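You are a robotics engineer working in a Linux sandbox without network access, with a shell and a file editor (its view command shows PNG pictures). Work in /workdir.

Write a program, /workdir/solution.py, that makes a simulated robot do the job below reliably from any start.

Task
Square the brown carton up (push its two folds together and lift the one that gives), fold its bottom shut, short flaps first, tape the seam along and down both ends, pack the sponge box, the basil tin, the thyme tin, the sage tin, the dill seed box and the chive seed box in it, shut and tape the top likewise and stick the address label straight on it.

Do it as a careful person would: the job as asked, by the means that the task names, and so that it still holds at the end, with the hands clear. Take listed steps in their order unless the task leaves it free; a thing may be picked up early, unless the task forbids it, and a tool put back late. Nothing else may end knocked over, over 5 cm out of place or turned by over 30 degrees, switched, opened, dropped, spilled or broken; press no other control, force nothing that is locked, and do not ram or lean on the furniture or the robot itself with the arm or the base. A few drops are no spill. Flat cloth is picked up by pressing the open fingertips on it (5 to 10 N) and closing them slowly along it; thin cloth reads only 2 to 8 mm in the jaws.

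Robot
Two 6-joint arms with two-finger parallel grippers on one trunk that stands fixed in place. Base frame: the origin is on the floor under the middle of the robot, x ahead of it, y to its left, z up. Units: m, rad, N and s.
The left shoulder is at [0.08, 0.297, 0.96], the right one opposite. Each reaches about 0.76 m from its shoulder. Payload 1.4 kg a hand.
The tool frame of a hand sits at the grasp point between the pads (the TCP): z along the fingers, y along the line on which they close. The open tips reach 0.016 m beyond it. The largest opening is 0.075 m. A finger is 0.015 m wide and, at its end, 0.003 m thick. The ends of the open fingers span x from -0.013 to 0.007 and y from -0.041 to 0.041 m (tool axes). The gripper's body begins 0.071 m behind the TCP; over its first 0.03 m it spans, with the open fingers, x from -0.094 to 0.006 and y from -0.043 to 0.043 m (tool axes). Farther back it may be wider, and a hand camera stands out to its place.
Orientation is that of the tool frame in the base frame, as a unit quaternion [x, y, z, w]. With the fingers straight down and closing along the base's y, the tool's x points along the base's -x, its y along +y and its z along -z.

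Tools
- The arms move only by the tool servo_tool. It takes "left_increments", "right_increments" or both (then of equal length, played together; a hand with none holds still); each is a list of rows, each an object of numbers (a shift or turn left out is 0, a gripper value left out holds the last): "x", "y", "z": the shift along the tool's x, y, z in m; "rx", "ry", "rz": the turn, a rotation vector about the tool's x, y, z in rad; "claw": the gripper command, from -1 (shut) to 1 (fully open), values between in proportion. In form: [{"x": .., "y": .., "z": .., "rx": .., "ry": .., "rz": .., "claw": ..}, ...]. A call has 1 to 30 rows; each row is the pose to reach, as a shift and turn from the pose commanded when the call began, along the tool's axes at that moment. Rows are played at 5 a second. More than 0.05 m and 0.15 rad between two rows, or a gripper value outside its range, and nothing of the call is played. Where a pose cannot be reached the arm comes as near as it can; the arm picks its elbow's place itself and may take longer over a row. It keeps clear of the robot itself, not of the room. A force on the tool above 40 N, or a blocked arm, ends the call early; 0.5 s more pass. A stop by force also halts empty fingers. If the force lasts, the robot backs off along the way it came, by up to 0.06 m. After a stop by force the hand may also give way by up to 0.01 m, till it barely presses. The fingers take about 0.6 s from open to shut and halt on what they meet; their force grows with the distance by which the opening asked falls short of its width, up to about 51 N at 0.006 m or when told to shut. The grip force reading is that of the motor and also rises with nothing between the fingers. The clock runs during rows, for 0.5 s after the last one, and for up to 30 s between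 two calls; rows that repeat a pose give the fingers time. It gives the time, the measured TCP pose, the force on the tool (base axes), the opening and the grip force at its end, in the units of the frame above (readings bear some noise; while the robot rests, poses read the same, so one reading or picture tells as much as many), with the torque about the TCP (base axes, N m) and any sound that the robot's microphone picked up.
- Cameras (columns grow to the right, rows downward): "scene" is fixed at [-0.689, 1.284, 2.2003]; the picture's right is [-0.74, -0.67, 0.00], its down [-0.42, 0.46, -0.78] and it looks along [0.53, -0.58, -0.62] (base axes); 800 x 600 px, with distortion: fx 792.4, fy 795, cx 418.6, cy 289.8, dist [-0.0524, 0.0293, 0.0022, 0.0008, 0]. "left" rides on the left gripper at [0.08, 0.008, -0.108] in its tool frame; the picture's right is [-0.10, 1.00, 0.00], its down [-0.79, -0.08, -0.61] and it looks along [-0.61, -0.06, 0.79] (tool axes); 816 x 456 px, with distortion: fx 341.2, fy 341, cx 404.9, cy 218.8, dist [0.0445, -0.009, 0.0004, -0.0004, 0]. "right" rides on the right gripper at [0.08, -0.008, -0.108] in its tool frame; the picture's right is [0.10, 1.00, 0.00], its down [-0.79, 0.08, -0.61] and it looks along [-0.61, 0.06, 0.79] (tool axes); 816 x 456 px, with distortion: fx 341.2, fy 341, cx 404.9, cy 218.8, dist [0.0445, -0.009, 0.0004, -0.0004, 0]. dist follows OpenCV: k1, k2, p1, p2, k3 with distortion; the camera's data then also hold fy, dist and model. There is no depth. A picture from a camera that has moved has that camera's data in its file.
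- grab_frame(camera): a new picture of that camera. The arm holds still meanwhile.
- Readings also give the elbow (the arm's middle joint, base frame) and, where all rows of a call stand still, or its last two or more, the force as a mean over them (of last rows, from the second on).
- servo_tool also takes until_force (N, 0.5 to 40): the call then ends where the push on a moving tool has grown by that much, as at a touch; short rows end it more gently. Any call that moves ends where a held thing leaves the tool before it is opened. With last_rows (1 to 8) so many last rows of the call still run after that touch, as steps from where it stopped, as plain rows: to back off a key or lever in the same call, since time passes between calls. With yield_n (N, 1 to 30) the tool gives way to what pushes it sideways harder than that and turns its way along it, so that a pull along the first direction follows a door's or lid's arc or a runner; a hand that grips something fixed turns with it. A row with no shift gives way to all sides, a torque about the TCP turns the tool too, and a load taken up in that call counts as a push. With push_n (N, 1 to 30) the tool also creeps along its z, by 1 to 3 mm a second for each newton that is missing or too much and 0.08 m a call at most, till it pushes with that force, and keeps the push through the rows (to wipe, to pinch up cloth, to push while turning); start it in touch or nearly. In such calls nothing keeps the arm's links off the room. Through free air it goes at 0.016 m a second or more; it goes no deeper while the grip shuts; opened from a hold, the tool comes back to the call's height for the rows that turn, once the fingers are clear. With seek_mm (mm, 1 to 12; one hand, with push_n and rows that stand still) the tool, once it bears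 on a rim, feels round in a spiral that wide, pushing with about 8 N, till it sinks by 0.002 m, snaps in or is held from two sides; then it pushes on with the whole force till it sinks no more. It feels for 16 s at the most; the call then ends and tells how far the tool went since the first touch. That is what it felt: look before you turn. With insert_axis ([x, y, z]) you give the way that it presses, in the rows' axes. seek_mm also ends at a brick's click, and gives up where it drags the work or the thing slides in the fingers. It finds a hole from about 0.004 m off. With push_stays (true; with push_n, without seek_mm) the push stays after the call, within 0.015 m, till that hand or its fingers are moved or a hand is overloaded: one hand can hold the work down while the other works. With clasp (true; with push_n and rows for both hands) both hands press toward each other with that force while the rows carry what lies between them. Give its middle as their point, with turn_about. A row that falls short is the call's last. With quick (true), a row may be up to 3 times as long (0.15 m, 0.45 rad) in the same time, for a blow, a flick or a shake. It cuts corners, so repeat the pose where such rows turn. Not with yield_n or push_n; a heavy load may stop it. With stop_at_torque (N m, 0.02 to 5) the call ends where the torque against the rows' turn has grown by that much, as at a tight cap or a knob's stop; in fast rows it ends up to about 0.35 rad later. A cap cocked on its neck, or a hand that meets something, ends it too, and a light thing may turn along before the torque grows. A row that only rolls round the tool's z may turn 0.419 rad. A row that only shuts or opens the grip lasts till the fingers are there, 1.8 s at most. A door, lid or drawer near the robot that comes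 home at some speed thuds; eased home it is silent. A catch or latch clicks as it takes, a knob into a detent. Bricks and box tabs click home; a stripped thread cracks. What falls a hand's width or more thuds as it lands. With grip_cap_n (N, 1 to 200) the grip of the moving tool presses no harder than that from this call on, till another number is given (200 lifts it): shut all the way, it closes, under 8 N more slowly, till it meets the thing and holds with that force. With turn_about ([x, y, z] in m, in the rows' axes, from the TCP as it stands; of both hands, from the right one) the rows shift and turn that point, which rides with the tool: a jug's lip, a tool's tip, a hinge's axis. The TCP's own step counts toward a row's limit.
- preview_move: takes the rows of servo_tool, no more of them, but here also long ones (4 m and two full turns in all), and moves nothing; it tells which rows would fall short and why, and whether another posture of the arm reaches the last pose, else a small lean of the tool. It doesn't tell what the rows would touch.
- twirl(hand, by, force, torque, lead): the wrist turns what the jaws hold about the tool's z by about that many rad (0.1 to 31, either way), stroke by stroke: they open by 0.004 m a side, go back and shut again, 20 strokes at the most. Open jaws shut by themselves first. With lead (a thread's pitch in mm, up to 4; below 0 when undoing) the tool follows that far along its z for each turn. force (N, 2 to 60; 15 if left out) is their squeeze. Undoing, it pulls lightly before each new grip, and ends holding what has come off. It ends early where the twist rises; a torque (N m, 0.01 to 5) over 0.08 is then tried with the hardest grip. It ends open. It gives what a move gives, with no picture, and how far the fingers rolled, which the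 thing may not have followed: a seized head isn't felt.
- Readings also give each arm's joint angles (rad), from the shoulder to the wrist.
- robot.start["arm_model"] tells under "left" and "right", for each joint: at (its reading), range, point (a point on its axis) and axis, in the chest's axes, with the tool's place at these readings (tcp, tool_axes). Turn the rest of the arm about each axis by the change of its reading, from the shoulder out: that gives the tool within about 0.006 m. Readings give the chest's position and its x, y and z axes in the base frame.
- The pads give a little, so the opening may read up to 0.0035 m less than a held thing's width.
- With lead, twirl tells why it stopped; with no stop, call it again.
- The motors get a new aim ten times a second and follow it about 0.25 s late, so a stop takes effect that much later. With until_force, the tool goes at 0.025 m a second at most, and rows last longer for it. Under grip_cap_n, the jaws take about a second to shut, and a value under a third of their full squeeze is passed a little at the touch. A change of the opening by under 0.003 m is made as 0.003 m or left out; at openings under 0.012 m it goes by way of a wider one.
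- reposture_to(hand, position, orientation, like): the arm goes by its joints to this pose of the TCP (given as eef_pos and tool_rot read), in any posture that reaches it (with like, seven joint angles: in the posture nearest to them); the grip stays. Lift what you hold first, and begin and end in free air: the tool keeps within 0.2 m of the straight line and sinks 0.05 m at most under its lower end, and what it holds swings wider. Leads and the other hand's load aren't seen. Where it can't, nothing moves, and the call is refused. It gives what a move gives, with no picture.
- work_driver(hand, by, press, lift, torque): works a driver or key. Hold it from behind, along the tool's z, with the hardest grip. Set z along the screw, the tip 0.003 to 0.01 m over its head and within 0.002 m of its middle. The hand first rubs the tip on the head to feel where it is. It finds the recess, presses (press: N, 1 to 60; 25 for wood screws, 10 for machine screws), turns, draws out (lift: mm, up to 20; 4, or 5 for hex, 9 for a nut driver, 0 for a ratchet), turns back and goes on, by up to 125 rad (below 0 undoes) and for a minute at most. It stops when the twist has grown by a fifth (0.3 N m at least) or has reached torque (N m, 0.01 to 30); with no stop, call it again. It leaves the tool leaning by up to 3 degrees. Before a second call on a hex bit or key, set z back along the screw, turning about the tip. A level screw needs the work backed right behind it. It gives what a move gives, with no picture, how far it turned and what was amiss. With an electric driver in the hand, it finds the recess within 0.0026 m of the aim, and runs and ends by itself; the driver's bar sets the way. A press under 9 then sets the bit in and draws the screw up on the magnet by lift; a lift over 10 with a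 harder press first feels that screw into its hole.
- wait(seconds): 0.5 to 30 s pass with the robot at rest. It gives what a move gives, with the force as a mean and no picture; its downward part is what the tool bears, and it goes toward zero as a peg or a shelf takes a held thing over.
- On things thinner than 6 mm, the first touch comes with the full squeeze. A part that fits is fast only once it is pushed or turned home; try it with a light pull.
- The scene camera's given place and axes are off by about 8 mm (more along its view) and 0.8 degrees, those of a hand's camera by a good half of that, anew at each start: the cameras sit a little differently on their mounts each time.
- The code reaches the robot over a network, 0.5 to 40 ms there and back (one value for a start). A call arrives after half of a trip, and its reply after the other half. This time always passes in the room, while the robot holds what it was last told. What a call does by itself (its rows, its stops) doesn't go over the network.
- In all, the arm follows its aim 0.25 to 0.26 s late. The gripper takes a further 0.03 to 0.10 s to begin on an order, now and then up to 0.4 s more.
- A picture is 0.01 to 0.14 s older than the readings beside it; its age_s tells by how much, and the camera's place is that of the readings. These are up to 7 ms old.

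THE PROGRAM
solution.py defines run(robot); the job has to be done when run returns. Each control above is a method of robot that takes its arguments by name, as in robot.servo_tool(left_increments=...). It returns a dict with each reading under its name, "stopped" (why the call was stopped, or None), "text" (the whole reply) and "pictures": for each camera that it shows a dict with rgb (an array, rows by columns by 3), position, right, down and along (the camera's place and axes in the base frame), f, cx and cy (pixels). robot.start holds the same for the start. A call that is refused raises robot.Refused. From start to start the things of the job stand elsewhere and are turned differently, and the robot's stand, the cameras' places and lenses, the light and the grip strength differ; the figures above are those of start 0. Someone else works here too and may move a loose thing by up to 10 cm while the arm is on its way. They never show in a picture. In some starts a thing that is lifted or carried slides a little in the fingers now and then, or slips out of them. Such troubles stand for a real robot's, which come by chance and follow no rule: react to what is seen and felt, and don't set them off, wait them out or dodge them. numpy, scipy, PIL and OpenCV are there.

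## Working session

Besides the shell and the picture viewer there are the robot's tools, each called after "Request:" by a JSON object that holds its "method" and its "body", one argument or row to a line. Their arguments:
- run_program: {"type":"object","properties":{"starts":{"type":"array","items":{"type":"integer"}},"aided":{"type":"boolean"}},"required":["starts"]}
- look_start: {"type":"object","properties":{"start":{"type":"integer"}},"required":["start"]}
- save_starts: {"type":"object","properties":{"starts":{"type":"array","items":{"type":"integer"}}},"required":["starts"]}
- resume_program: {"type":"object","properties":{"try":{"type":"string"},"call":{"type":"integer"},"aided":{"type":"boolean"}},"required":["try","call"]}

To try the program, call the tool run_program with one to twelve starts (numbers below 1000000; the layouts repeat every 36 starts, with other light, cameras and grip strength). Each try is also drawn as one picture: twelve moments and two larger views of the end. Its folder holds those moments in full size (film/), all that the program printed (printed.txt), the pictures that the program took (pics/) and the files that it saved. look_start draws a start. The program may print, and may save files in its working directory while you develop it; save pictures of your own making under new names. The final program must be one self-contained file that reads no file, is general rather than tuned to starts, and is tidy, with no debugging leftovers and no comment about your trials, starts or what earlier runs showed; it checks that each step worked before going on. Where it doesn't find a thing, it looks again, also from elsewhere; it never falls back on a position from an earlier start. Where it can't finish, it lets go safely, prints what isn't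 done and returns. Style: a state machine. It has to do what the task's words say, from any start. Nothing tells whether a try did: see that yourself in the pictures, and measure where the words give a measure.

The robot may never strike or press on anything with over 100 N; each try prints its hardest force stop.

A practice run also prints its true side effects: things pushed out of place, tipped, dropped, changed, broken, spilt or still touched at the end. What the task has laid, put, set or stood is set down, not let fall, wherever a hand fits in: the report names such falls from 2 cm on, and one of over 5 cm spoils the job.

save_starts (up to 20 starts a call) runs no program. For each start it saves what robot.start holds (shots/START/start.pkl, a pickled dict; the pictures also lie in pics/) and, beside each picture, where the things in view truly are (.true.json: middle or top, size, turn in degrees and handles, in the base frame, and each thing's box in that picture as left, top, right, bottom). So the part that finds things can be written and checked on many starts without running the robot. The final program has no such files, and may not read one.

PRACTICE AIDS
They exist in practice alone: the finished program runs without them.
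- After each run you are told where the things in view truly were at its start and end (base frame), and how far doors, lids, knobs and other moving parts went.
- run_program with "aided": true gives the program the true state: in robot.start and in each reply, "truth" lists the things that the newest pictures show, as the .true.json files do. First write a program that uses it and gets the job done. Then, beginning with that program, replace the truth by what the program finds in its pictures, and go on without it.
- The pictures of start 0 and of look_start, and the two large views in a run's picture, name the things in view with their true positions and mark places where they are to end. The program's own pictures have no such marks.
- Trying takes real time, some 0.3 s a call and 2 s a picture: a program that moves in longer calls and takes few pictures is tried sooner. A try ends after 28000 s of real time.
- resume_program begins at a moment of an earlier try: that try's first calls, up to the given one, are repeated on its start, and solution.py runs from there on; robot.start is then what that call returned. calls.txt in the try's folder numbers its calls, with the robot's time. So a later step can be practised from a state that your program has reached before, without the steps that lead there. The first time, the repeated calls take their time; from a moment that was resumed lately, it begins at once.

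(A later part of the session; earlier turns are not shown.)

View /tmp/m.png

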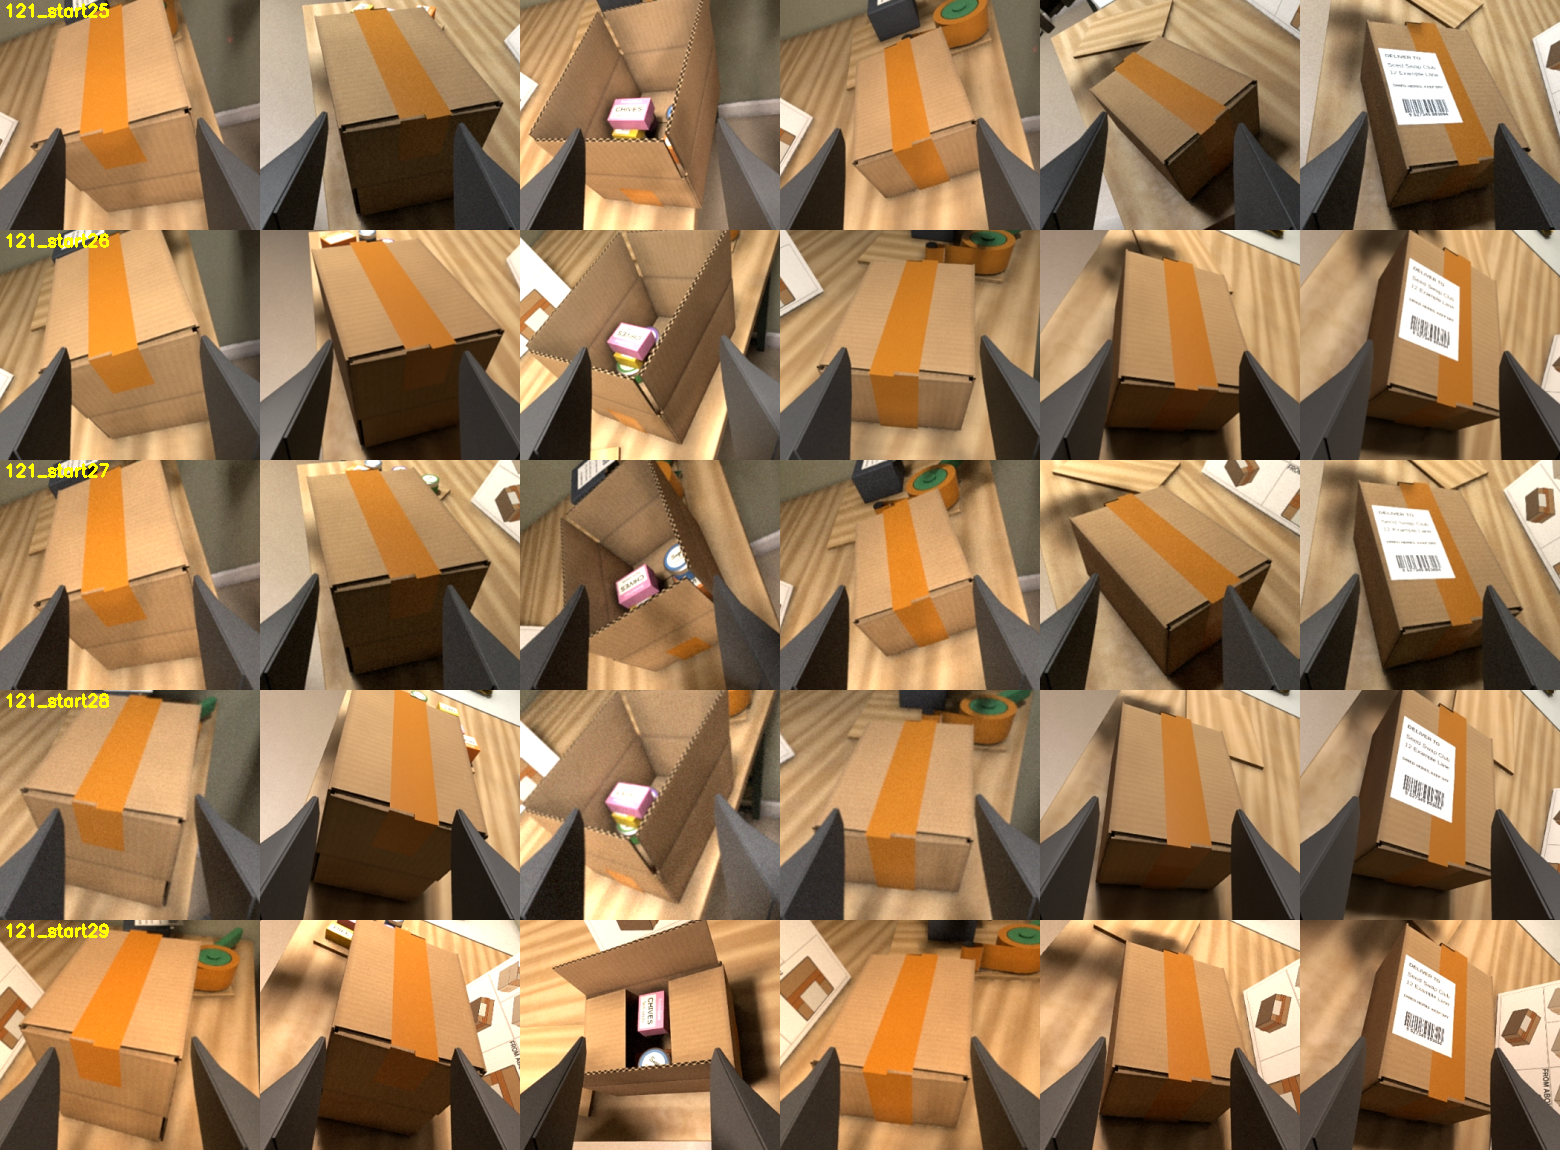

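```bash
cd /workdir && cat src/[a-z]_*.py | cmp - solution.py && echo same && wc solution.py
```

```text
same
  2473  14869 122476 solution.py
```

Request:
{"method": "run_program", "body": {
  "starts": [30,31,32,33,34]
}}

```text
start 30: the program ran to its end; ended at 2151 s after 847 calls; force stops 1, the hardest at 50 N; side effects: none; picture: runs/122_start30/film.png
truly, at the start (base frame, m): brown carton middle [0.556, 0.141, 0.742], turned -119.0 degrees; sponge box middle [0.46, 0.353, 0.77], turned 92.0 degrees; brown carton inside top [0.517, 0.163, 0.818], turned -119.0 degrees; basil tin middle [0.631, 0.448, 0.765], turned 81.0 degrees; thyme tin middle [0.543, 0.449, 0.765], turned 89.0 degrees; sage tin middle [0.455, 0.45, 0.765], turned 97.0 degrees; dill seed box middle [0.632, 0.351, 0.761], turned 87.0 degrees; chive seed box middle [0.55, 0.352, 0.761], turned 89.0 degrees; address label middle [0.553, -0.376, 0.824], turned -89.0 degrees; brown carton right bottom flap middle [0.391, 0.021, 0.744], turned to -0.0 degrees (shut 90.0, open 0.0); brown carton back bottom flap middle [0.405, 0.054, 0.751], turned to 0.0 degrees (shut 90.0, open 0.0); brown carton right wall middle [0.465, -0.021, 0.744], turned to 2.0 degrees (shut 90.0, open 0.0); brown carton back wall middle [0.482, 0.01, 0.751], turned to 178.0 degrees (shut 90.0, open 0.0); brown carton left bottom flap middle [0.499, 0.213, 0.748], turned to 0.0 degrees (shut 90.0, open 0.0); goods board middle [0.542, 0.399, 0.744], turned 89.0 degrees; brown carton front bottom flap middle [0.478, 0.184, 0.742], turned to 0.0 degrees (shut 90.0, open 0.0)
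truly, at the end (base frame, m): brown carton middle [0.506, 0.005, 0.792], turned -79.0 degrees; address label middle [0.399, -0.024, 0.846], turned 10.0 degrees; brown carton right top flap middle [0.444, -0.085, 0.838], turned to 91.9 degrees (shut 90.0, open 0.0); brown carton right wall middle [0.453, -0.122, 0.792], turned to 87.4 degrees (shut 90.0, open 0.0); label feeder middle [0.58, -0.376, 0.786], turned -89.0 degrees; tape board middle [0.559, -0.308, 0.744], turned -89.0 degrees; green tape gun middle [0.555, -0.242, 0.778], turned 1.0 degrees; brown carton back top flap middle [0.394, -0.023, 0.843], turned to 90.1 degrees (shut 90.0, open 0.0); brown carton back wall middle [0.357, -0.031, 0.792], turned to 92.6 degrees (shut 90.0, open 0.0); goods board middle [0.542, 0.399, 0.744], turned 89.0 degrees; brown carton front top flap middle [0.469, -0.002, 0.843], turned to 90.1 degrees (shut 90.0, open 0.0); brown carton left top flap middle [0.419, 0.06, 0.837], turned to 93.2 degrees (shut 90.0, open 0.0); brown carton left wall middle [0.41, 0.097, 0.792], turned to 87.4 degrees (shut 90.0, open 0.0)
truly, parts that move: brown carton right bottom flap turns from 90 (shut) to 0 (open) degrees: -0 at the start, -0 to 158 on the way, 89.7 at the end; brown carton back bottom flap turns from 90 (shut) to 0 (open) degrees: 0 at the start, -9.3 to 90.4 on the way, 90 at the end; brown carton right wall turns from 90 (shut) to 0 (open) degrees: 2 at the start, 2 to 135.1 on the way, 87.4 at the end; brown carton back wall turns from 90 (shut) to 0 (open) degrees: 178 at the start, 45 to 178 on the way, 92.6 at the end; brown carton left bottom flap turns from 90 (shut) to 0 (open) degrees: 0 at the start, 0 to 154.4 on the way, 89.7 at the end; brown carton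 front bottom flap turns from 90 (shut) to 0 (open) degrees: 0 at the start, -8.1 to 90.5 on the way, 90 at the end; brown carton left wall turns from 90 (shut) to 0 (open) degrees: 2 at the start, 2 to 116.3 on the way, 87.4 at the end; brown carton back top flap turns from 90 (shut) to 0 (open) degrees: 0 at the start, -9.5 to 90.4 on the way, 90.1 at the end
Trying to open the flat carton: a hand met something.

start 31: the program ran to its end; ended at 1908 s after 747 calls; force stops 0; side effects: none; picture: runs/122_start31/film.png
truly, at the start (base frame, m): brown carton middle [0.402, 0.192, 0.742], turned -86.0 degrees; sponge box middle [0.555, 0.489, 0.77], turned -106.0 degrees; brown carton inside top [0.358, 0.189, 0.818], turned -86.0 degrees; basil tin middle [0.363, 0.451, 0.765], turned -116.0 degrees; thyme tin middle [0.446, 0.423, 0.765], turned -109.0 degrees; sage tin middle [0.53, 0.395, 0.765], turned -101.0 degrees; dill seed box middle [0.392, 0.544, 0.761], turned -111.0 degrees; chive seed box middle [0.469, 0.518, 0.761], turned -109.0 degrees; address label middle [0.464, -0.349, 0.824], turned -93.0 degrees; brown carton back bottom flap middle [0.323, 0.037, 0.751], turned to 0.0 degrees (shut 90.0, open 0.0); brown carton back wall middle [0.412, 0.043, 0.751], turned to 178.0 degrees (shut 90.0, open 0.0); goods board middle [0.462, 0.471, 0.744], turned -109.0 degrees; brown carton front bottom flap middle [0.313, 0.187, 0.742], turned to 0.0 degrees (shut 90.0, open 0.0); brown carton left bottom flap middle [0.315, 0.222, 0.748], turned to 0.0 degrees (shut 90.0, open 0.0); brown carton left wall middle [0.4, 0.227, 0.748], turned to 2.0 degrees (shut 90.0, open 0.0); brown carton back top flap middle [0.5, 0.049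, 0.751], turned to 0.0 degrees (shut 90.0, open 0.0)
truly, at the end (base frame, m): brown carton middle [0.508, 0.138, 0.792], turned -79.0 degrees; address label middle [0.396, 0.111, 0.845], turned 11.0 degrees; label feeder middle [0.49, -0.35, 0.786], turned -93.0 degrees; tape board middle [0.472, -0.281, 0.744], turned -93.0 degrees; green tape gun middle [0.472, -0.214, 0.778], turned -3.0 degrees; goods board middle [0.462, 0.471, 0.744], turned -109.0 degrees; brown carton left wall middle [0.412, 0.23, 0.792], turned to 87.4 degrees (shut 90.0, open 0.0); brown carton left top flap middle [0.421, 0.193, 0.838], turned to 92.1 degrees (shut 90.0, open 0.0); brown carton left bottom flap middle [0.421, 0.193, 0.746], turned to 89.7 degrees (shut 90.0, open 0.0); brown carton back top flap middle [0.396, 0.11, 0.843], turned to 89.9 degrees (shut 90.0, open 0.0); brown carton front top flap middle [0.47, 0.131, 0.843], turned to 90.2 degrees (shut 90.0, open 0.0); brown carton right wall middle [0.454, 0.011, 0.792], turned to 87.4 degrees (shut 90.0, open 0.0); brown carton back wall middle [0.358, 0.103, 0.793], turned to 92.6 degrees (shut 90.0, open 0.0); brown carton right top flap middle [0.445, 0.048, 0.839], turned to 90.1 degrees (shut 90.0, open 0.0)
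truly, parts that move: brown carton back bottom flap turns from 90 (shut) to 0 (open) degrees: 0 at the start, -10.1 to 90.3 on the way, 89.9 at the end; brown carton back wall turns from 90 (shut) to 0 (open) degrees: 178 at the start, 45 to 178 on the way, 92.6 at the end; brown carton front bottom flap turns from 90 (shut) to 0 (open) degrees: 0 at the start, -8.2 to 90.4 on the way, 89.9 at the end; brown carton left bottom flap turns from 90 (shut) to 0 (open) degrees: 0 at the start, 0 to 151 on the way, 89.7 at the end; brown carton left wall turns from 90 (shut) to 0 (open) degrees: 2 at the start, 2 to 115.7 on the way, 87.4 at the end; brown carton back top flap turns from 90 (shut) to 0 (open) degrees: 0 at the start, -9.5 to 90.3 on the way, 89.9 at the end; brown carton left top flap turns from 90 (shut) to 0 (open) degrees: 0 at the start, 0 to 153.8 on the way, 92.1 at the end; brown carton front top flap turns from 90 (shut) to 0 (open) degrees: 0 at the start, -9.7 to 90.4 on the way, 90.2 at the end
Trying to pack the goods: what the hand is to take has been moved.

start 32: the program ran to its end; ended at 2079 s after 811 calls; force stops 0; side effects: none; picture: runs/122_start32/film.png
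truly, at the start (base frame, m): brown carton middle [0.453, 0.024, 0.742], turned -87.0 degrees; sponge box middle [0.406, 0.22, 0.77], turned 170.0 degrees; brown carton inside top [0.408, 0.022, 0.818], turned -87.0 degrees; basil tin middle [0.348, 0.407, 0.765], turned 160.0 degrees; thyme tin middle [0.329, 0.321, 0.765], turned 168.0 degrees; sage tin middle [0.31, 0.235, 0.765], turned 176.0 degrees; dill seed box middle [0.443, 0.388, 0.761], turned 165.0 degrees; chive seed box middle [0.426, 0.308, 0.761], turned 167.0 degrees; address label middle [0.395, -0.472, 0.824], turned -95.0 degrees; goods board middle [0.378, 0.31, 0.744], turned 168.0 degrees; brown carton back bottom flap middle [0.372, -0.13, 0.751], turned to 0.0 degrees (shut 90.0, open 0.0); brown carton front bottom flap middle [0.364, 0.019, 0.742], turned to 0.0 degrees (shut 90.0, open 0.0); brown carton left bottom flap middle [0.366, 0.055, 0.748], turned to 0.0 degrees (shut 90.0, open 0.0); brown carton back wall middle [0.461, -0.126, 0.751], turned to 178.0 degrees (shut 90.0, open 0.0); brown carton left wall middle [0.451, 0.059, 0.748], turned to 2.0 degrees (shut 90.0, open 0.0); brown carton back top flap middle [0.55, -0.121, 0.751], turned to 0.0 degrees (shut 90.0, open 0.0)
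truly, at the end (base frame, m): brown carton middle [0.533, -0.057, 0.792], turned -80.0 degrees; address label middle [0.423, -0.084, 0.845], turned 9.0 degrees; green tape gun middle [0.406, -0.337, 0.778], turned -4.0 degrees; tape board middle [0.405, -0.405, 0.744], turned -95.0 degrees; label feeder middle [0.421, -0.474, 0.786], turned -95.0 degrees; brown carton right top flap middle [0.468, -0.146, 0.839], turned to 90.8 degrees (shut 90.0, open 0.0); brown carton right wall middle [0.476, -0.183, 0.792], turned to 87.4 degrees (shut 90.0, open 0.0); brown carton back top flap middle [0.42, -0.082, 0.843], turned to 90.0 degrees (shut 90.0, open 0.0); goods board middle [0.378, 0.31, 0.744], turned 168.0 degrees; brown carton back wall middle [0.383, -0.089, 0.793], turned to 92.6 degrees (shut 90.0, open 0.0); brown carton front top flap middle [0.495, -0.063, 0.843], turned to 90.2 degrees (shut 90.0, open 0.0); brown carton left top flap middle [0.447, 0.0, 0.839], turned to 89.9 degrees (shut 90.0, open 0.0); brown carton left bottom flap middle [0.447, 0.0, 0.745], turned to 89.7 degrees (shut 90.0, open 0.0); brown carton left wall middle [0.439, 0.037, 0.792], turned to 87.4 degrees (shut 90.0, open 0.0)
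truly, parts that move: brown carton back bottom flap turns from 90 (shut) to 0 (open) degrees: 0 at the start, -9.3 to 90.4 on the way, 89.9 at the end; brown carton front bottom flap turns from 90 (shut) to 0 (open) degrees: 0 at the start, -7.3 to 90.4 on the way, 90 at the end; brown carton left bottom flap turns from 90 (shut) to 0 (open) degrees: 0 at the start, 0 to 156.4 on the way, 89.7 at the end; brown carton back wall turns from 90 (shut) to 0 (open) degrees: 178 at the start, 45 to 178 on the way, 92.6 at the end; brown carton left wall turns from 90 (shut) to 0 (open) degrees: 2 at the start, 2 to 115.7 on the way, 87.4 at the end; brown carton back top flap turns from 90 (shut) to 0 (open) degrees: 0 at the start, -9 to 90.3 on the way, 90 at the end; brown carton left top flap turns from 90 (shut) to 0 (open) degrees: 0 at the start, 0 to 150.2 on the way, 89.9 at the end; brown carton front top flap turns from 90 (shut) to 0 (open) degrees: 0 at the start, -10.1 to 90.3 on the way, 90.2 at the end

start 33: the program ran to its end; ended at 1981 s after 775 calls; force stops 0; side effects: none; picture: runs/122_start33/film.png
truly, at the start (base frame, m): brown carton middle [0.512, 0.103, 0.742], turned -100.0 degrees; sponge box middle [0.582, 0.489, 0.77], turned -72.0 degrees; brown carton inside top [0.468, 0.111, 0.818], turned -100.0 degrees; basil tin middle [0.445, 0.349, 0.765], turned -82.0 degrees; thyme tin middle [0.53, 0.373, 0.765], turned -74.0 degrees; sage tin middle [0.614, 0.397, 0.765], turned -66.0 degrees; dill seed box middle [0.417, 0.441, 0.761], turned -77.0 degrees; chive seed box middle [0.495, 0.464, 0.761], turned -74.0 degrees; address label middle [0.546, -0.414, 0.824], turned -89.0 degrees; brown carton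 back bottom flap middle [0.399, -0.03, 0.751], turned to 0.0 degrees (shut 90.0, open 0.0); brown carton right bottom flap middle [0.397, -0.065, 0.744], turned to -0.0 degrees (shut 90.0, open 0.0); brown carton front bottom flap middle [0.425, 0.118, 0.742], turned to 0.0 degrees (shut 90.0, open 0.0); brown carton back wall middle [0.486, -0.045, 0.751], turned to 178.0 degrees (shut 90.0, open 0.0); brown carton left bottom flap middle [0.434, 0.152, 0.748], turned to 0.0 degrees (shut 90.0, open 0.0); brown carton left wall middle [0.518, 0.137, 0.748], turned to 2.0 degrees (shut 90.0, open 0.0); brown carton back top flap middle [0.574, -0.06, 0.751], turned to 0.0 degrees (shut 90.0, open 0.0)
truly, at the end (base frame, m): brown carton middle [0.542, 0.09, 0.792], turned -79.0 degrees; address label middle [0.434, 0.064, 0.845], turned 11.0 degrees; green tape gun middle [0.545, -0.28, 0.778], turned 1.0 degrees; tape board middle [0.551, -0.346, 0.744], turned -89.0 degrees; label feeder middle [0.573, -0.414, 0.786], turned -89.0 degrees; goods board middle [0.516, 0.421, 0.744], turned -74.0 degrees; brown carton left wall middle [0.446, 0.182, 0.792], turned to 88.0 degrees (shut 90.0, open 0.0); brown carton right wall middle [0.489, -0.037, 0.792], turned to 88.0 degrees (shut 90.0, open 0.0); brown carton left top flap middle [0.455, 0.145, 0.837], turned to 94.0 degrees (shut 90.0, open 0.0); brown carton right top flap middle [0.481, 0.0, 0.838], turned to 91.7 degrees (shut 90.0, open 0.0); brown carton back top flap middle [0.43, 0.063, 0.843], turned to 90.1 degrees (shut 90.0, open 0.0); brown carton back wall middle [0.393, 0.056, 0.792], turned to 92.0 degrees (shut 90.0, open 0.0)
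truly, parts that move: brown carton back bottom flap turns from 90 (shut) to 0 (open) degrees: 0 at the start, -9.2 to 90.5 on the way, 90 at the end; brown carton right bottom flap turns from 90 (shut) to 0 (open) degrees: -0 at the start, -0 to 158.1 on the way, 89.9 at the end; brown carton front bottom flap turns from 90 (shut) to 0 (open) degrees: 0 at the start, -9.5 to 90.6 on the way, 90 at the end; brown carton back wall turns from 90 (shut) to 0 (open) degrees: 178 at the start, 45 to 178 on the way, 92 at the end; brown carton left bottom flap turns from 90 (shut) to 0 (open) degrees: 0 at the start, 0 to 155.1 on the way, 89.7 at the end; brown carton left wall turns from 90 (shut) to 0 (open) degrees: 2 at the start, 2 to 116.2 on the way, 88 at the end; brown carton back top flap turns from 90 (shut) to 0 (open) degrees: 0 at the start, -8.6 to 90.4 on the way, 90.1 at the end; brown carton front top flap turns from 90 (shut) to 0 (open) degrees: 0 at the start, -9 to 90.5 on the way, 90.1 at the end

start 34: the program ran to its end; ended at 1994 s after 788 calls; force stops 0; side effects: none; picture: runs/122_start34/film.png
truly, at the start (base frame, m): brown carton middle [0.449, 0.036, 0.742], turned -90.0 degrees; sponge box middle [0.521, 0.323, 0.77], turned -88.0 degrees; brown carton inside top [0.404, 0.036, 0.818], turned -90.0 degrees; basil tin middle [0.351, 0.226, 0.765], turned -98.0 degrees; thyme tin middle [0.439, 0.226, 0.765], turned -90.0 degrees; sage tin middle [0.527, 0.226, 0.765], turned -82.0 degrees; dill seed box middle [0.349, 0.323, 0.761], turned -93.0 degrees; chive seed box middle [0.431, 0.323, 0.761], turned -90.0 degrees; address label middle [0.449, -0.477, 0.824], turned -90.0 degrees; goods board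 middle [0.439, 0.276, 0.744], turned -90.0 degrees; brown carton back bottom flap middle [0.36, -0.114, 0.751], turned to 0.0 degrees (shut 90.0, open 0.0); brown carton front bottom flap middle [0.36, 0.036, 0.742], turned to 0.0 degrees (shut 90.0, open 0.0); brown carton left bottom flap middle [0.364, 0.071, 0.748], turned to 0.0 degrees (shut 90.0, open 0.0); brown carton back wall middle [0.449, -0.114, 0.751], turned to 178.0 degrees (shut 90.0, open 0.0); brown carton left wall middle [0.449, 0.071, 0.748], turned to 2.0 degrees (shut 90.0, open 0.0); brown carton left top flap middle [0.534, 0.071, 0.748], turned to 0.0 degrees (shut 90.0, open 0.0)
truly, at the end (base frame, m): brown carton middle [0.531, -0.054, 0.792], turned -80.0 degrees; address label middle [0.422, -0.081, 0.846], turned 10.0 degrees; green tape gun middle [0.444, -0.343, 0.778], turned 0.0 degrees; brown carton right top flap middle [0.468, -0.144, 0.839], turned to 89.8 degrees (shut 90.0, open 0.0); tape board middle [0.454, -0.409, 0.744], turned -90.0 degrees; brown carton right wall middle [0.476, -0.181, 0.792], turned to 87.4 degrees (shut 90.0, open 0.0); label feeder middle [0.475, -0.477, 0.786], turned -90.0 degrees; brown carton back top flap middle [0.419, -0.082, 0.843], turned to 90.0 degrees (shut 90.0, open 0.0); brown carton back wall middle [0.381, -0.089, 0.792], turned to 92.6 degrees (shut 90.0, open 0.0); goods board middle [0.439, 0.276, 0.744], turned -90.0 degrees; brown carton front top flap middle [0.493, -0.061, 0.843], turned to 90.1 degrees (shut 90.0, open 0.0); brown carton left top flap middle [0.444, 0.001, 0.837], turned to 92.8 degrees (shut 90.0, open 0.0); brown carton left bottom flap middle [0.444, 0.001, 0.745], turned to 89.7 degrees (shut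 90.0, open 0.0); brown carton left wall middle [0.436, 0.039, 0.792], turned to 87.4 degrees (shut 90.0, open 0.0)
truly, parts that move: brown carton back bottom flap turns from 90 (shut) to 0 (open) degrees: 0 at the start, -9.6 to 90.4 on the way, 90 at the end; brown carton front bottom flap turns from 90 (shut) to 0 (open) degrees: 0 at the start, -8 to 90.4 on the way, 90 at the end; brown carton left bottom flap turns from 90 (shut) to 0 (open) degrees: 0 at the start, 0 to 154 on the way, 89.7 at the end; brown carton back wall turns from 90 (shut) to 0 (open) degrees: 178 at the start, 45 to 178 on the way, 92.6 at the end; brown carton left wall turns from 90 (shut) to 0 (open) degrees: 2 at the start, 2 to 116.3 on the way, 87.4 at the end; brown carton left top flap turns from 90 (shut) to 0 (open) degrees: 0 at the start, -0.2 to 154.8 on the way, 92.8 at the end; brown carton back top flap turns from 90 (shut) to 0 (open) degrees: 0 at the start, -8.5 to 90.4 on the way, 90 at the end; brown carton front top flap turns from 90 (shut) to 0 (open) degrees: 0 at the start, -10.1 to 90.3 on the way, 90.1 at the end
Trying to pack the goods: what the hand is to take has been moved.
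```

```bash
cd /workdir && cat dev2/ver.py && python3 dev2/ver.py 122_start30 122_start31 122_start32 122_start33 122_start34 && for s in 30 31 32 33 34; do echo "== $s"; cat runs/122_start$s/printed.txt; done
```

```text
"""montage per pure run: contents, bottom strip ends, top strip ends, label"""
import sys,glob,json,cv2,numpy as np
rows=[]
for run in sys.argv[1:]:
    fs=sorted(glob.glob(f'/workdir/runs/{run}/pics/*_[lr]*.png'),key=lambda f:(int(f.split('/')[-1].split('_')[0]),f)); J={f:json.load(open(f[:-3]+'json')) for f in fs}
    n=lambda f:int(f.split('/')[-1].split('_')[0]); A=lambda f:np.array(J[f]['along']); P=lambda f:np.array(J[f]['position'])
    pairs=[(a,b) for a,b in zip(fs,fs[1:]) if 'left' in a[-9:] and 'right' in b[-10:] and n(b)==n(a)+1 and n(a)>250]
    ends=[(a,b) for a,b in pairs if A(a)[1]<-0.52 and A(b)[1]>0.52 and A(a)[0]+A(b)[0]<0.62 and -0.86<A(a)[2]<-0.6 and -0.86<A(b)[2]<-0.6]
    def pink(f):
        h=cv2.cvtColor(cv2.imread(f),cv2.COLOR_BGR2HSV)[60:300,250:560]; return ((h[...,0]>155)&(h[...,0]<178)&(h[...,1]>60)&(h[...,2]>60)).sum()
    mid=[(a,b) for a,b in pairs if n(a)>n(ends[0][0])+150 and n(a)<n(ends[-1][0])-90]
    held=max((a for a,b in mid),key=pink); inside=max((f for p in mid for f in p if n(f)>n(held)+3),key=pink)
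    print(run,[n(a) for a,b in ends],n(held),n(inside))
    ims=[]
    for f in (*ends[0],inside,*ends[-1],pairs[-1][1]):
        im=cv2.imread(f)[20:330,230:580].astype(float); im=np.clip(im*min(2.2,115/np.median(im)),0,255).astype('uint8'); ims.append(cv2.resize(im,(260,230),interpolation=cv2.INTER_AREA))
    row=np.hstack(ims); cv2.putText(row,run,(4,16),0,0.55,(0,255,255),2); rows.append(row)
cv2.imwrite('/tmp/m.png',np.vstack(rows))
122_start30 [437, 860] 660 709
122_start31 [381, 757] 569 597
122_start32 [405, 823] 592 690
122_start33 [416, 784] 604 655
122_start34 [392, 799] 597 609
== 30
Trying to open the flat carton: a hand met something.
== 31
Trying to pack the goods: what the hand is to take has been moved.
== 32
== 33
== 34
Trying to pack the goods: what the hand is to take has been moved.
```

View /tmp/m.png

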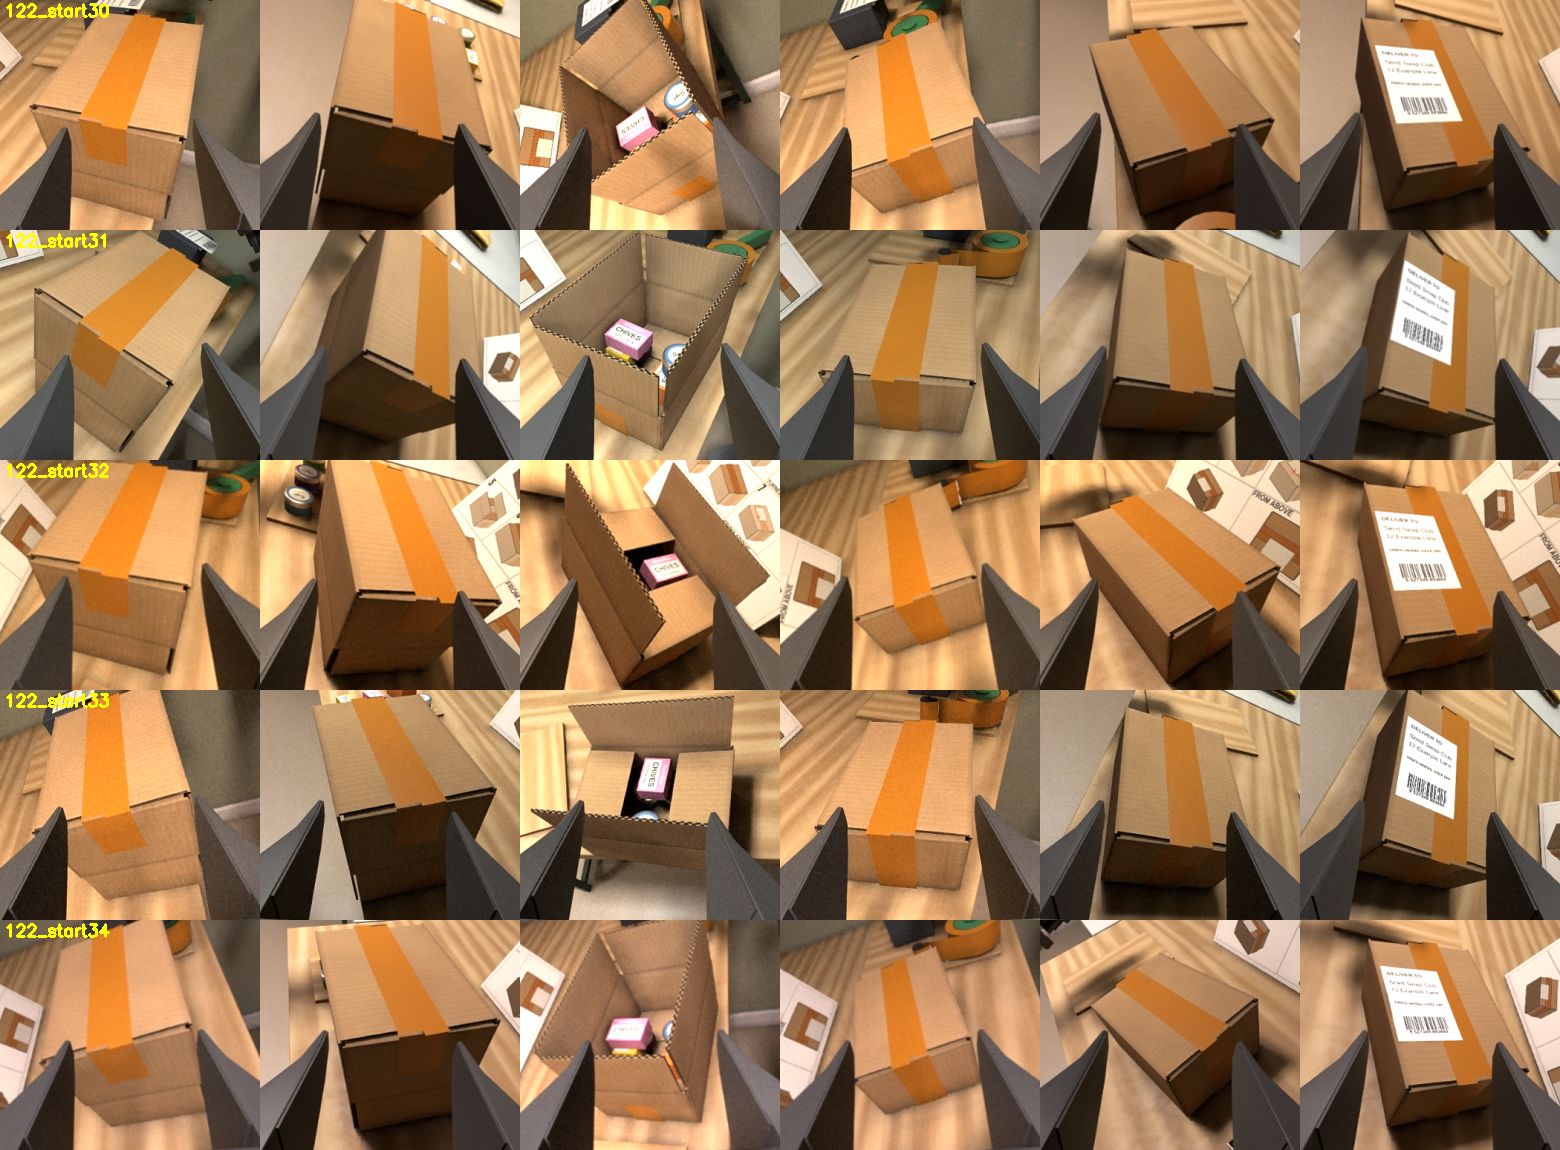

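```bash
cd /workdir && ls runs/122_start30/pics | grep -E '^(437|438)_' ; ls runs/122_start31/pics | grep -E '^(381|382)_'; python3 - <<'E'
import cv2,numpy as np
ims=[]
for r,a in (('122_start30',437),('122_start31',381)):
    row=[]
    for f in (f'{a}_left',f'{a+1}_right'):
        im=cv2.imread(f'/workdir/runs/{r}/pics/{f}.png')[0:330,200:620].astype(float)
        im=(np.clip(im/255,0,1)**0.65*255).astype('uint8')
        row.append(cv2.resize(im,None,fx=1.8,fy=1.8,interpolation=cv2.INTER_CUBIC))
    ims.append(np.hstack(row))
cv2.imwrite('/tmp/m2.png',np.vstack(ims))
E
```

```text
437_left.json
437_left.png
438_right.json
438_right.png
381_left.json
381_left.png
382_right.json
382_right.png
```

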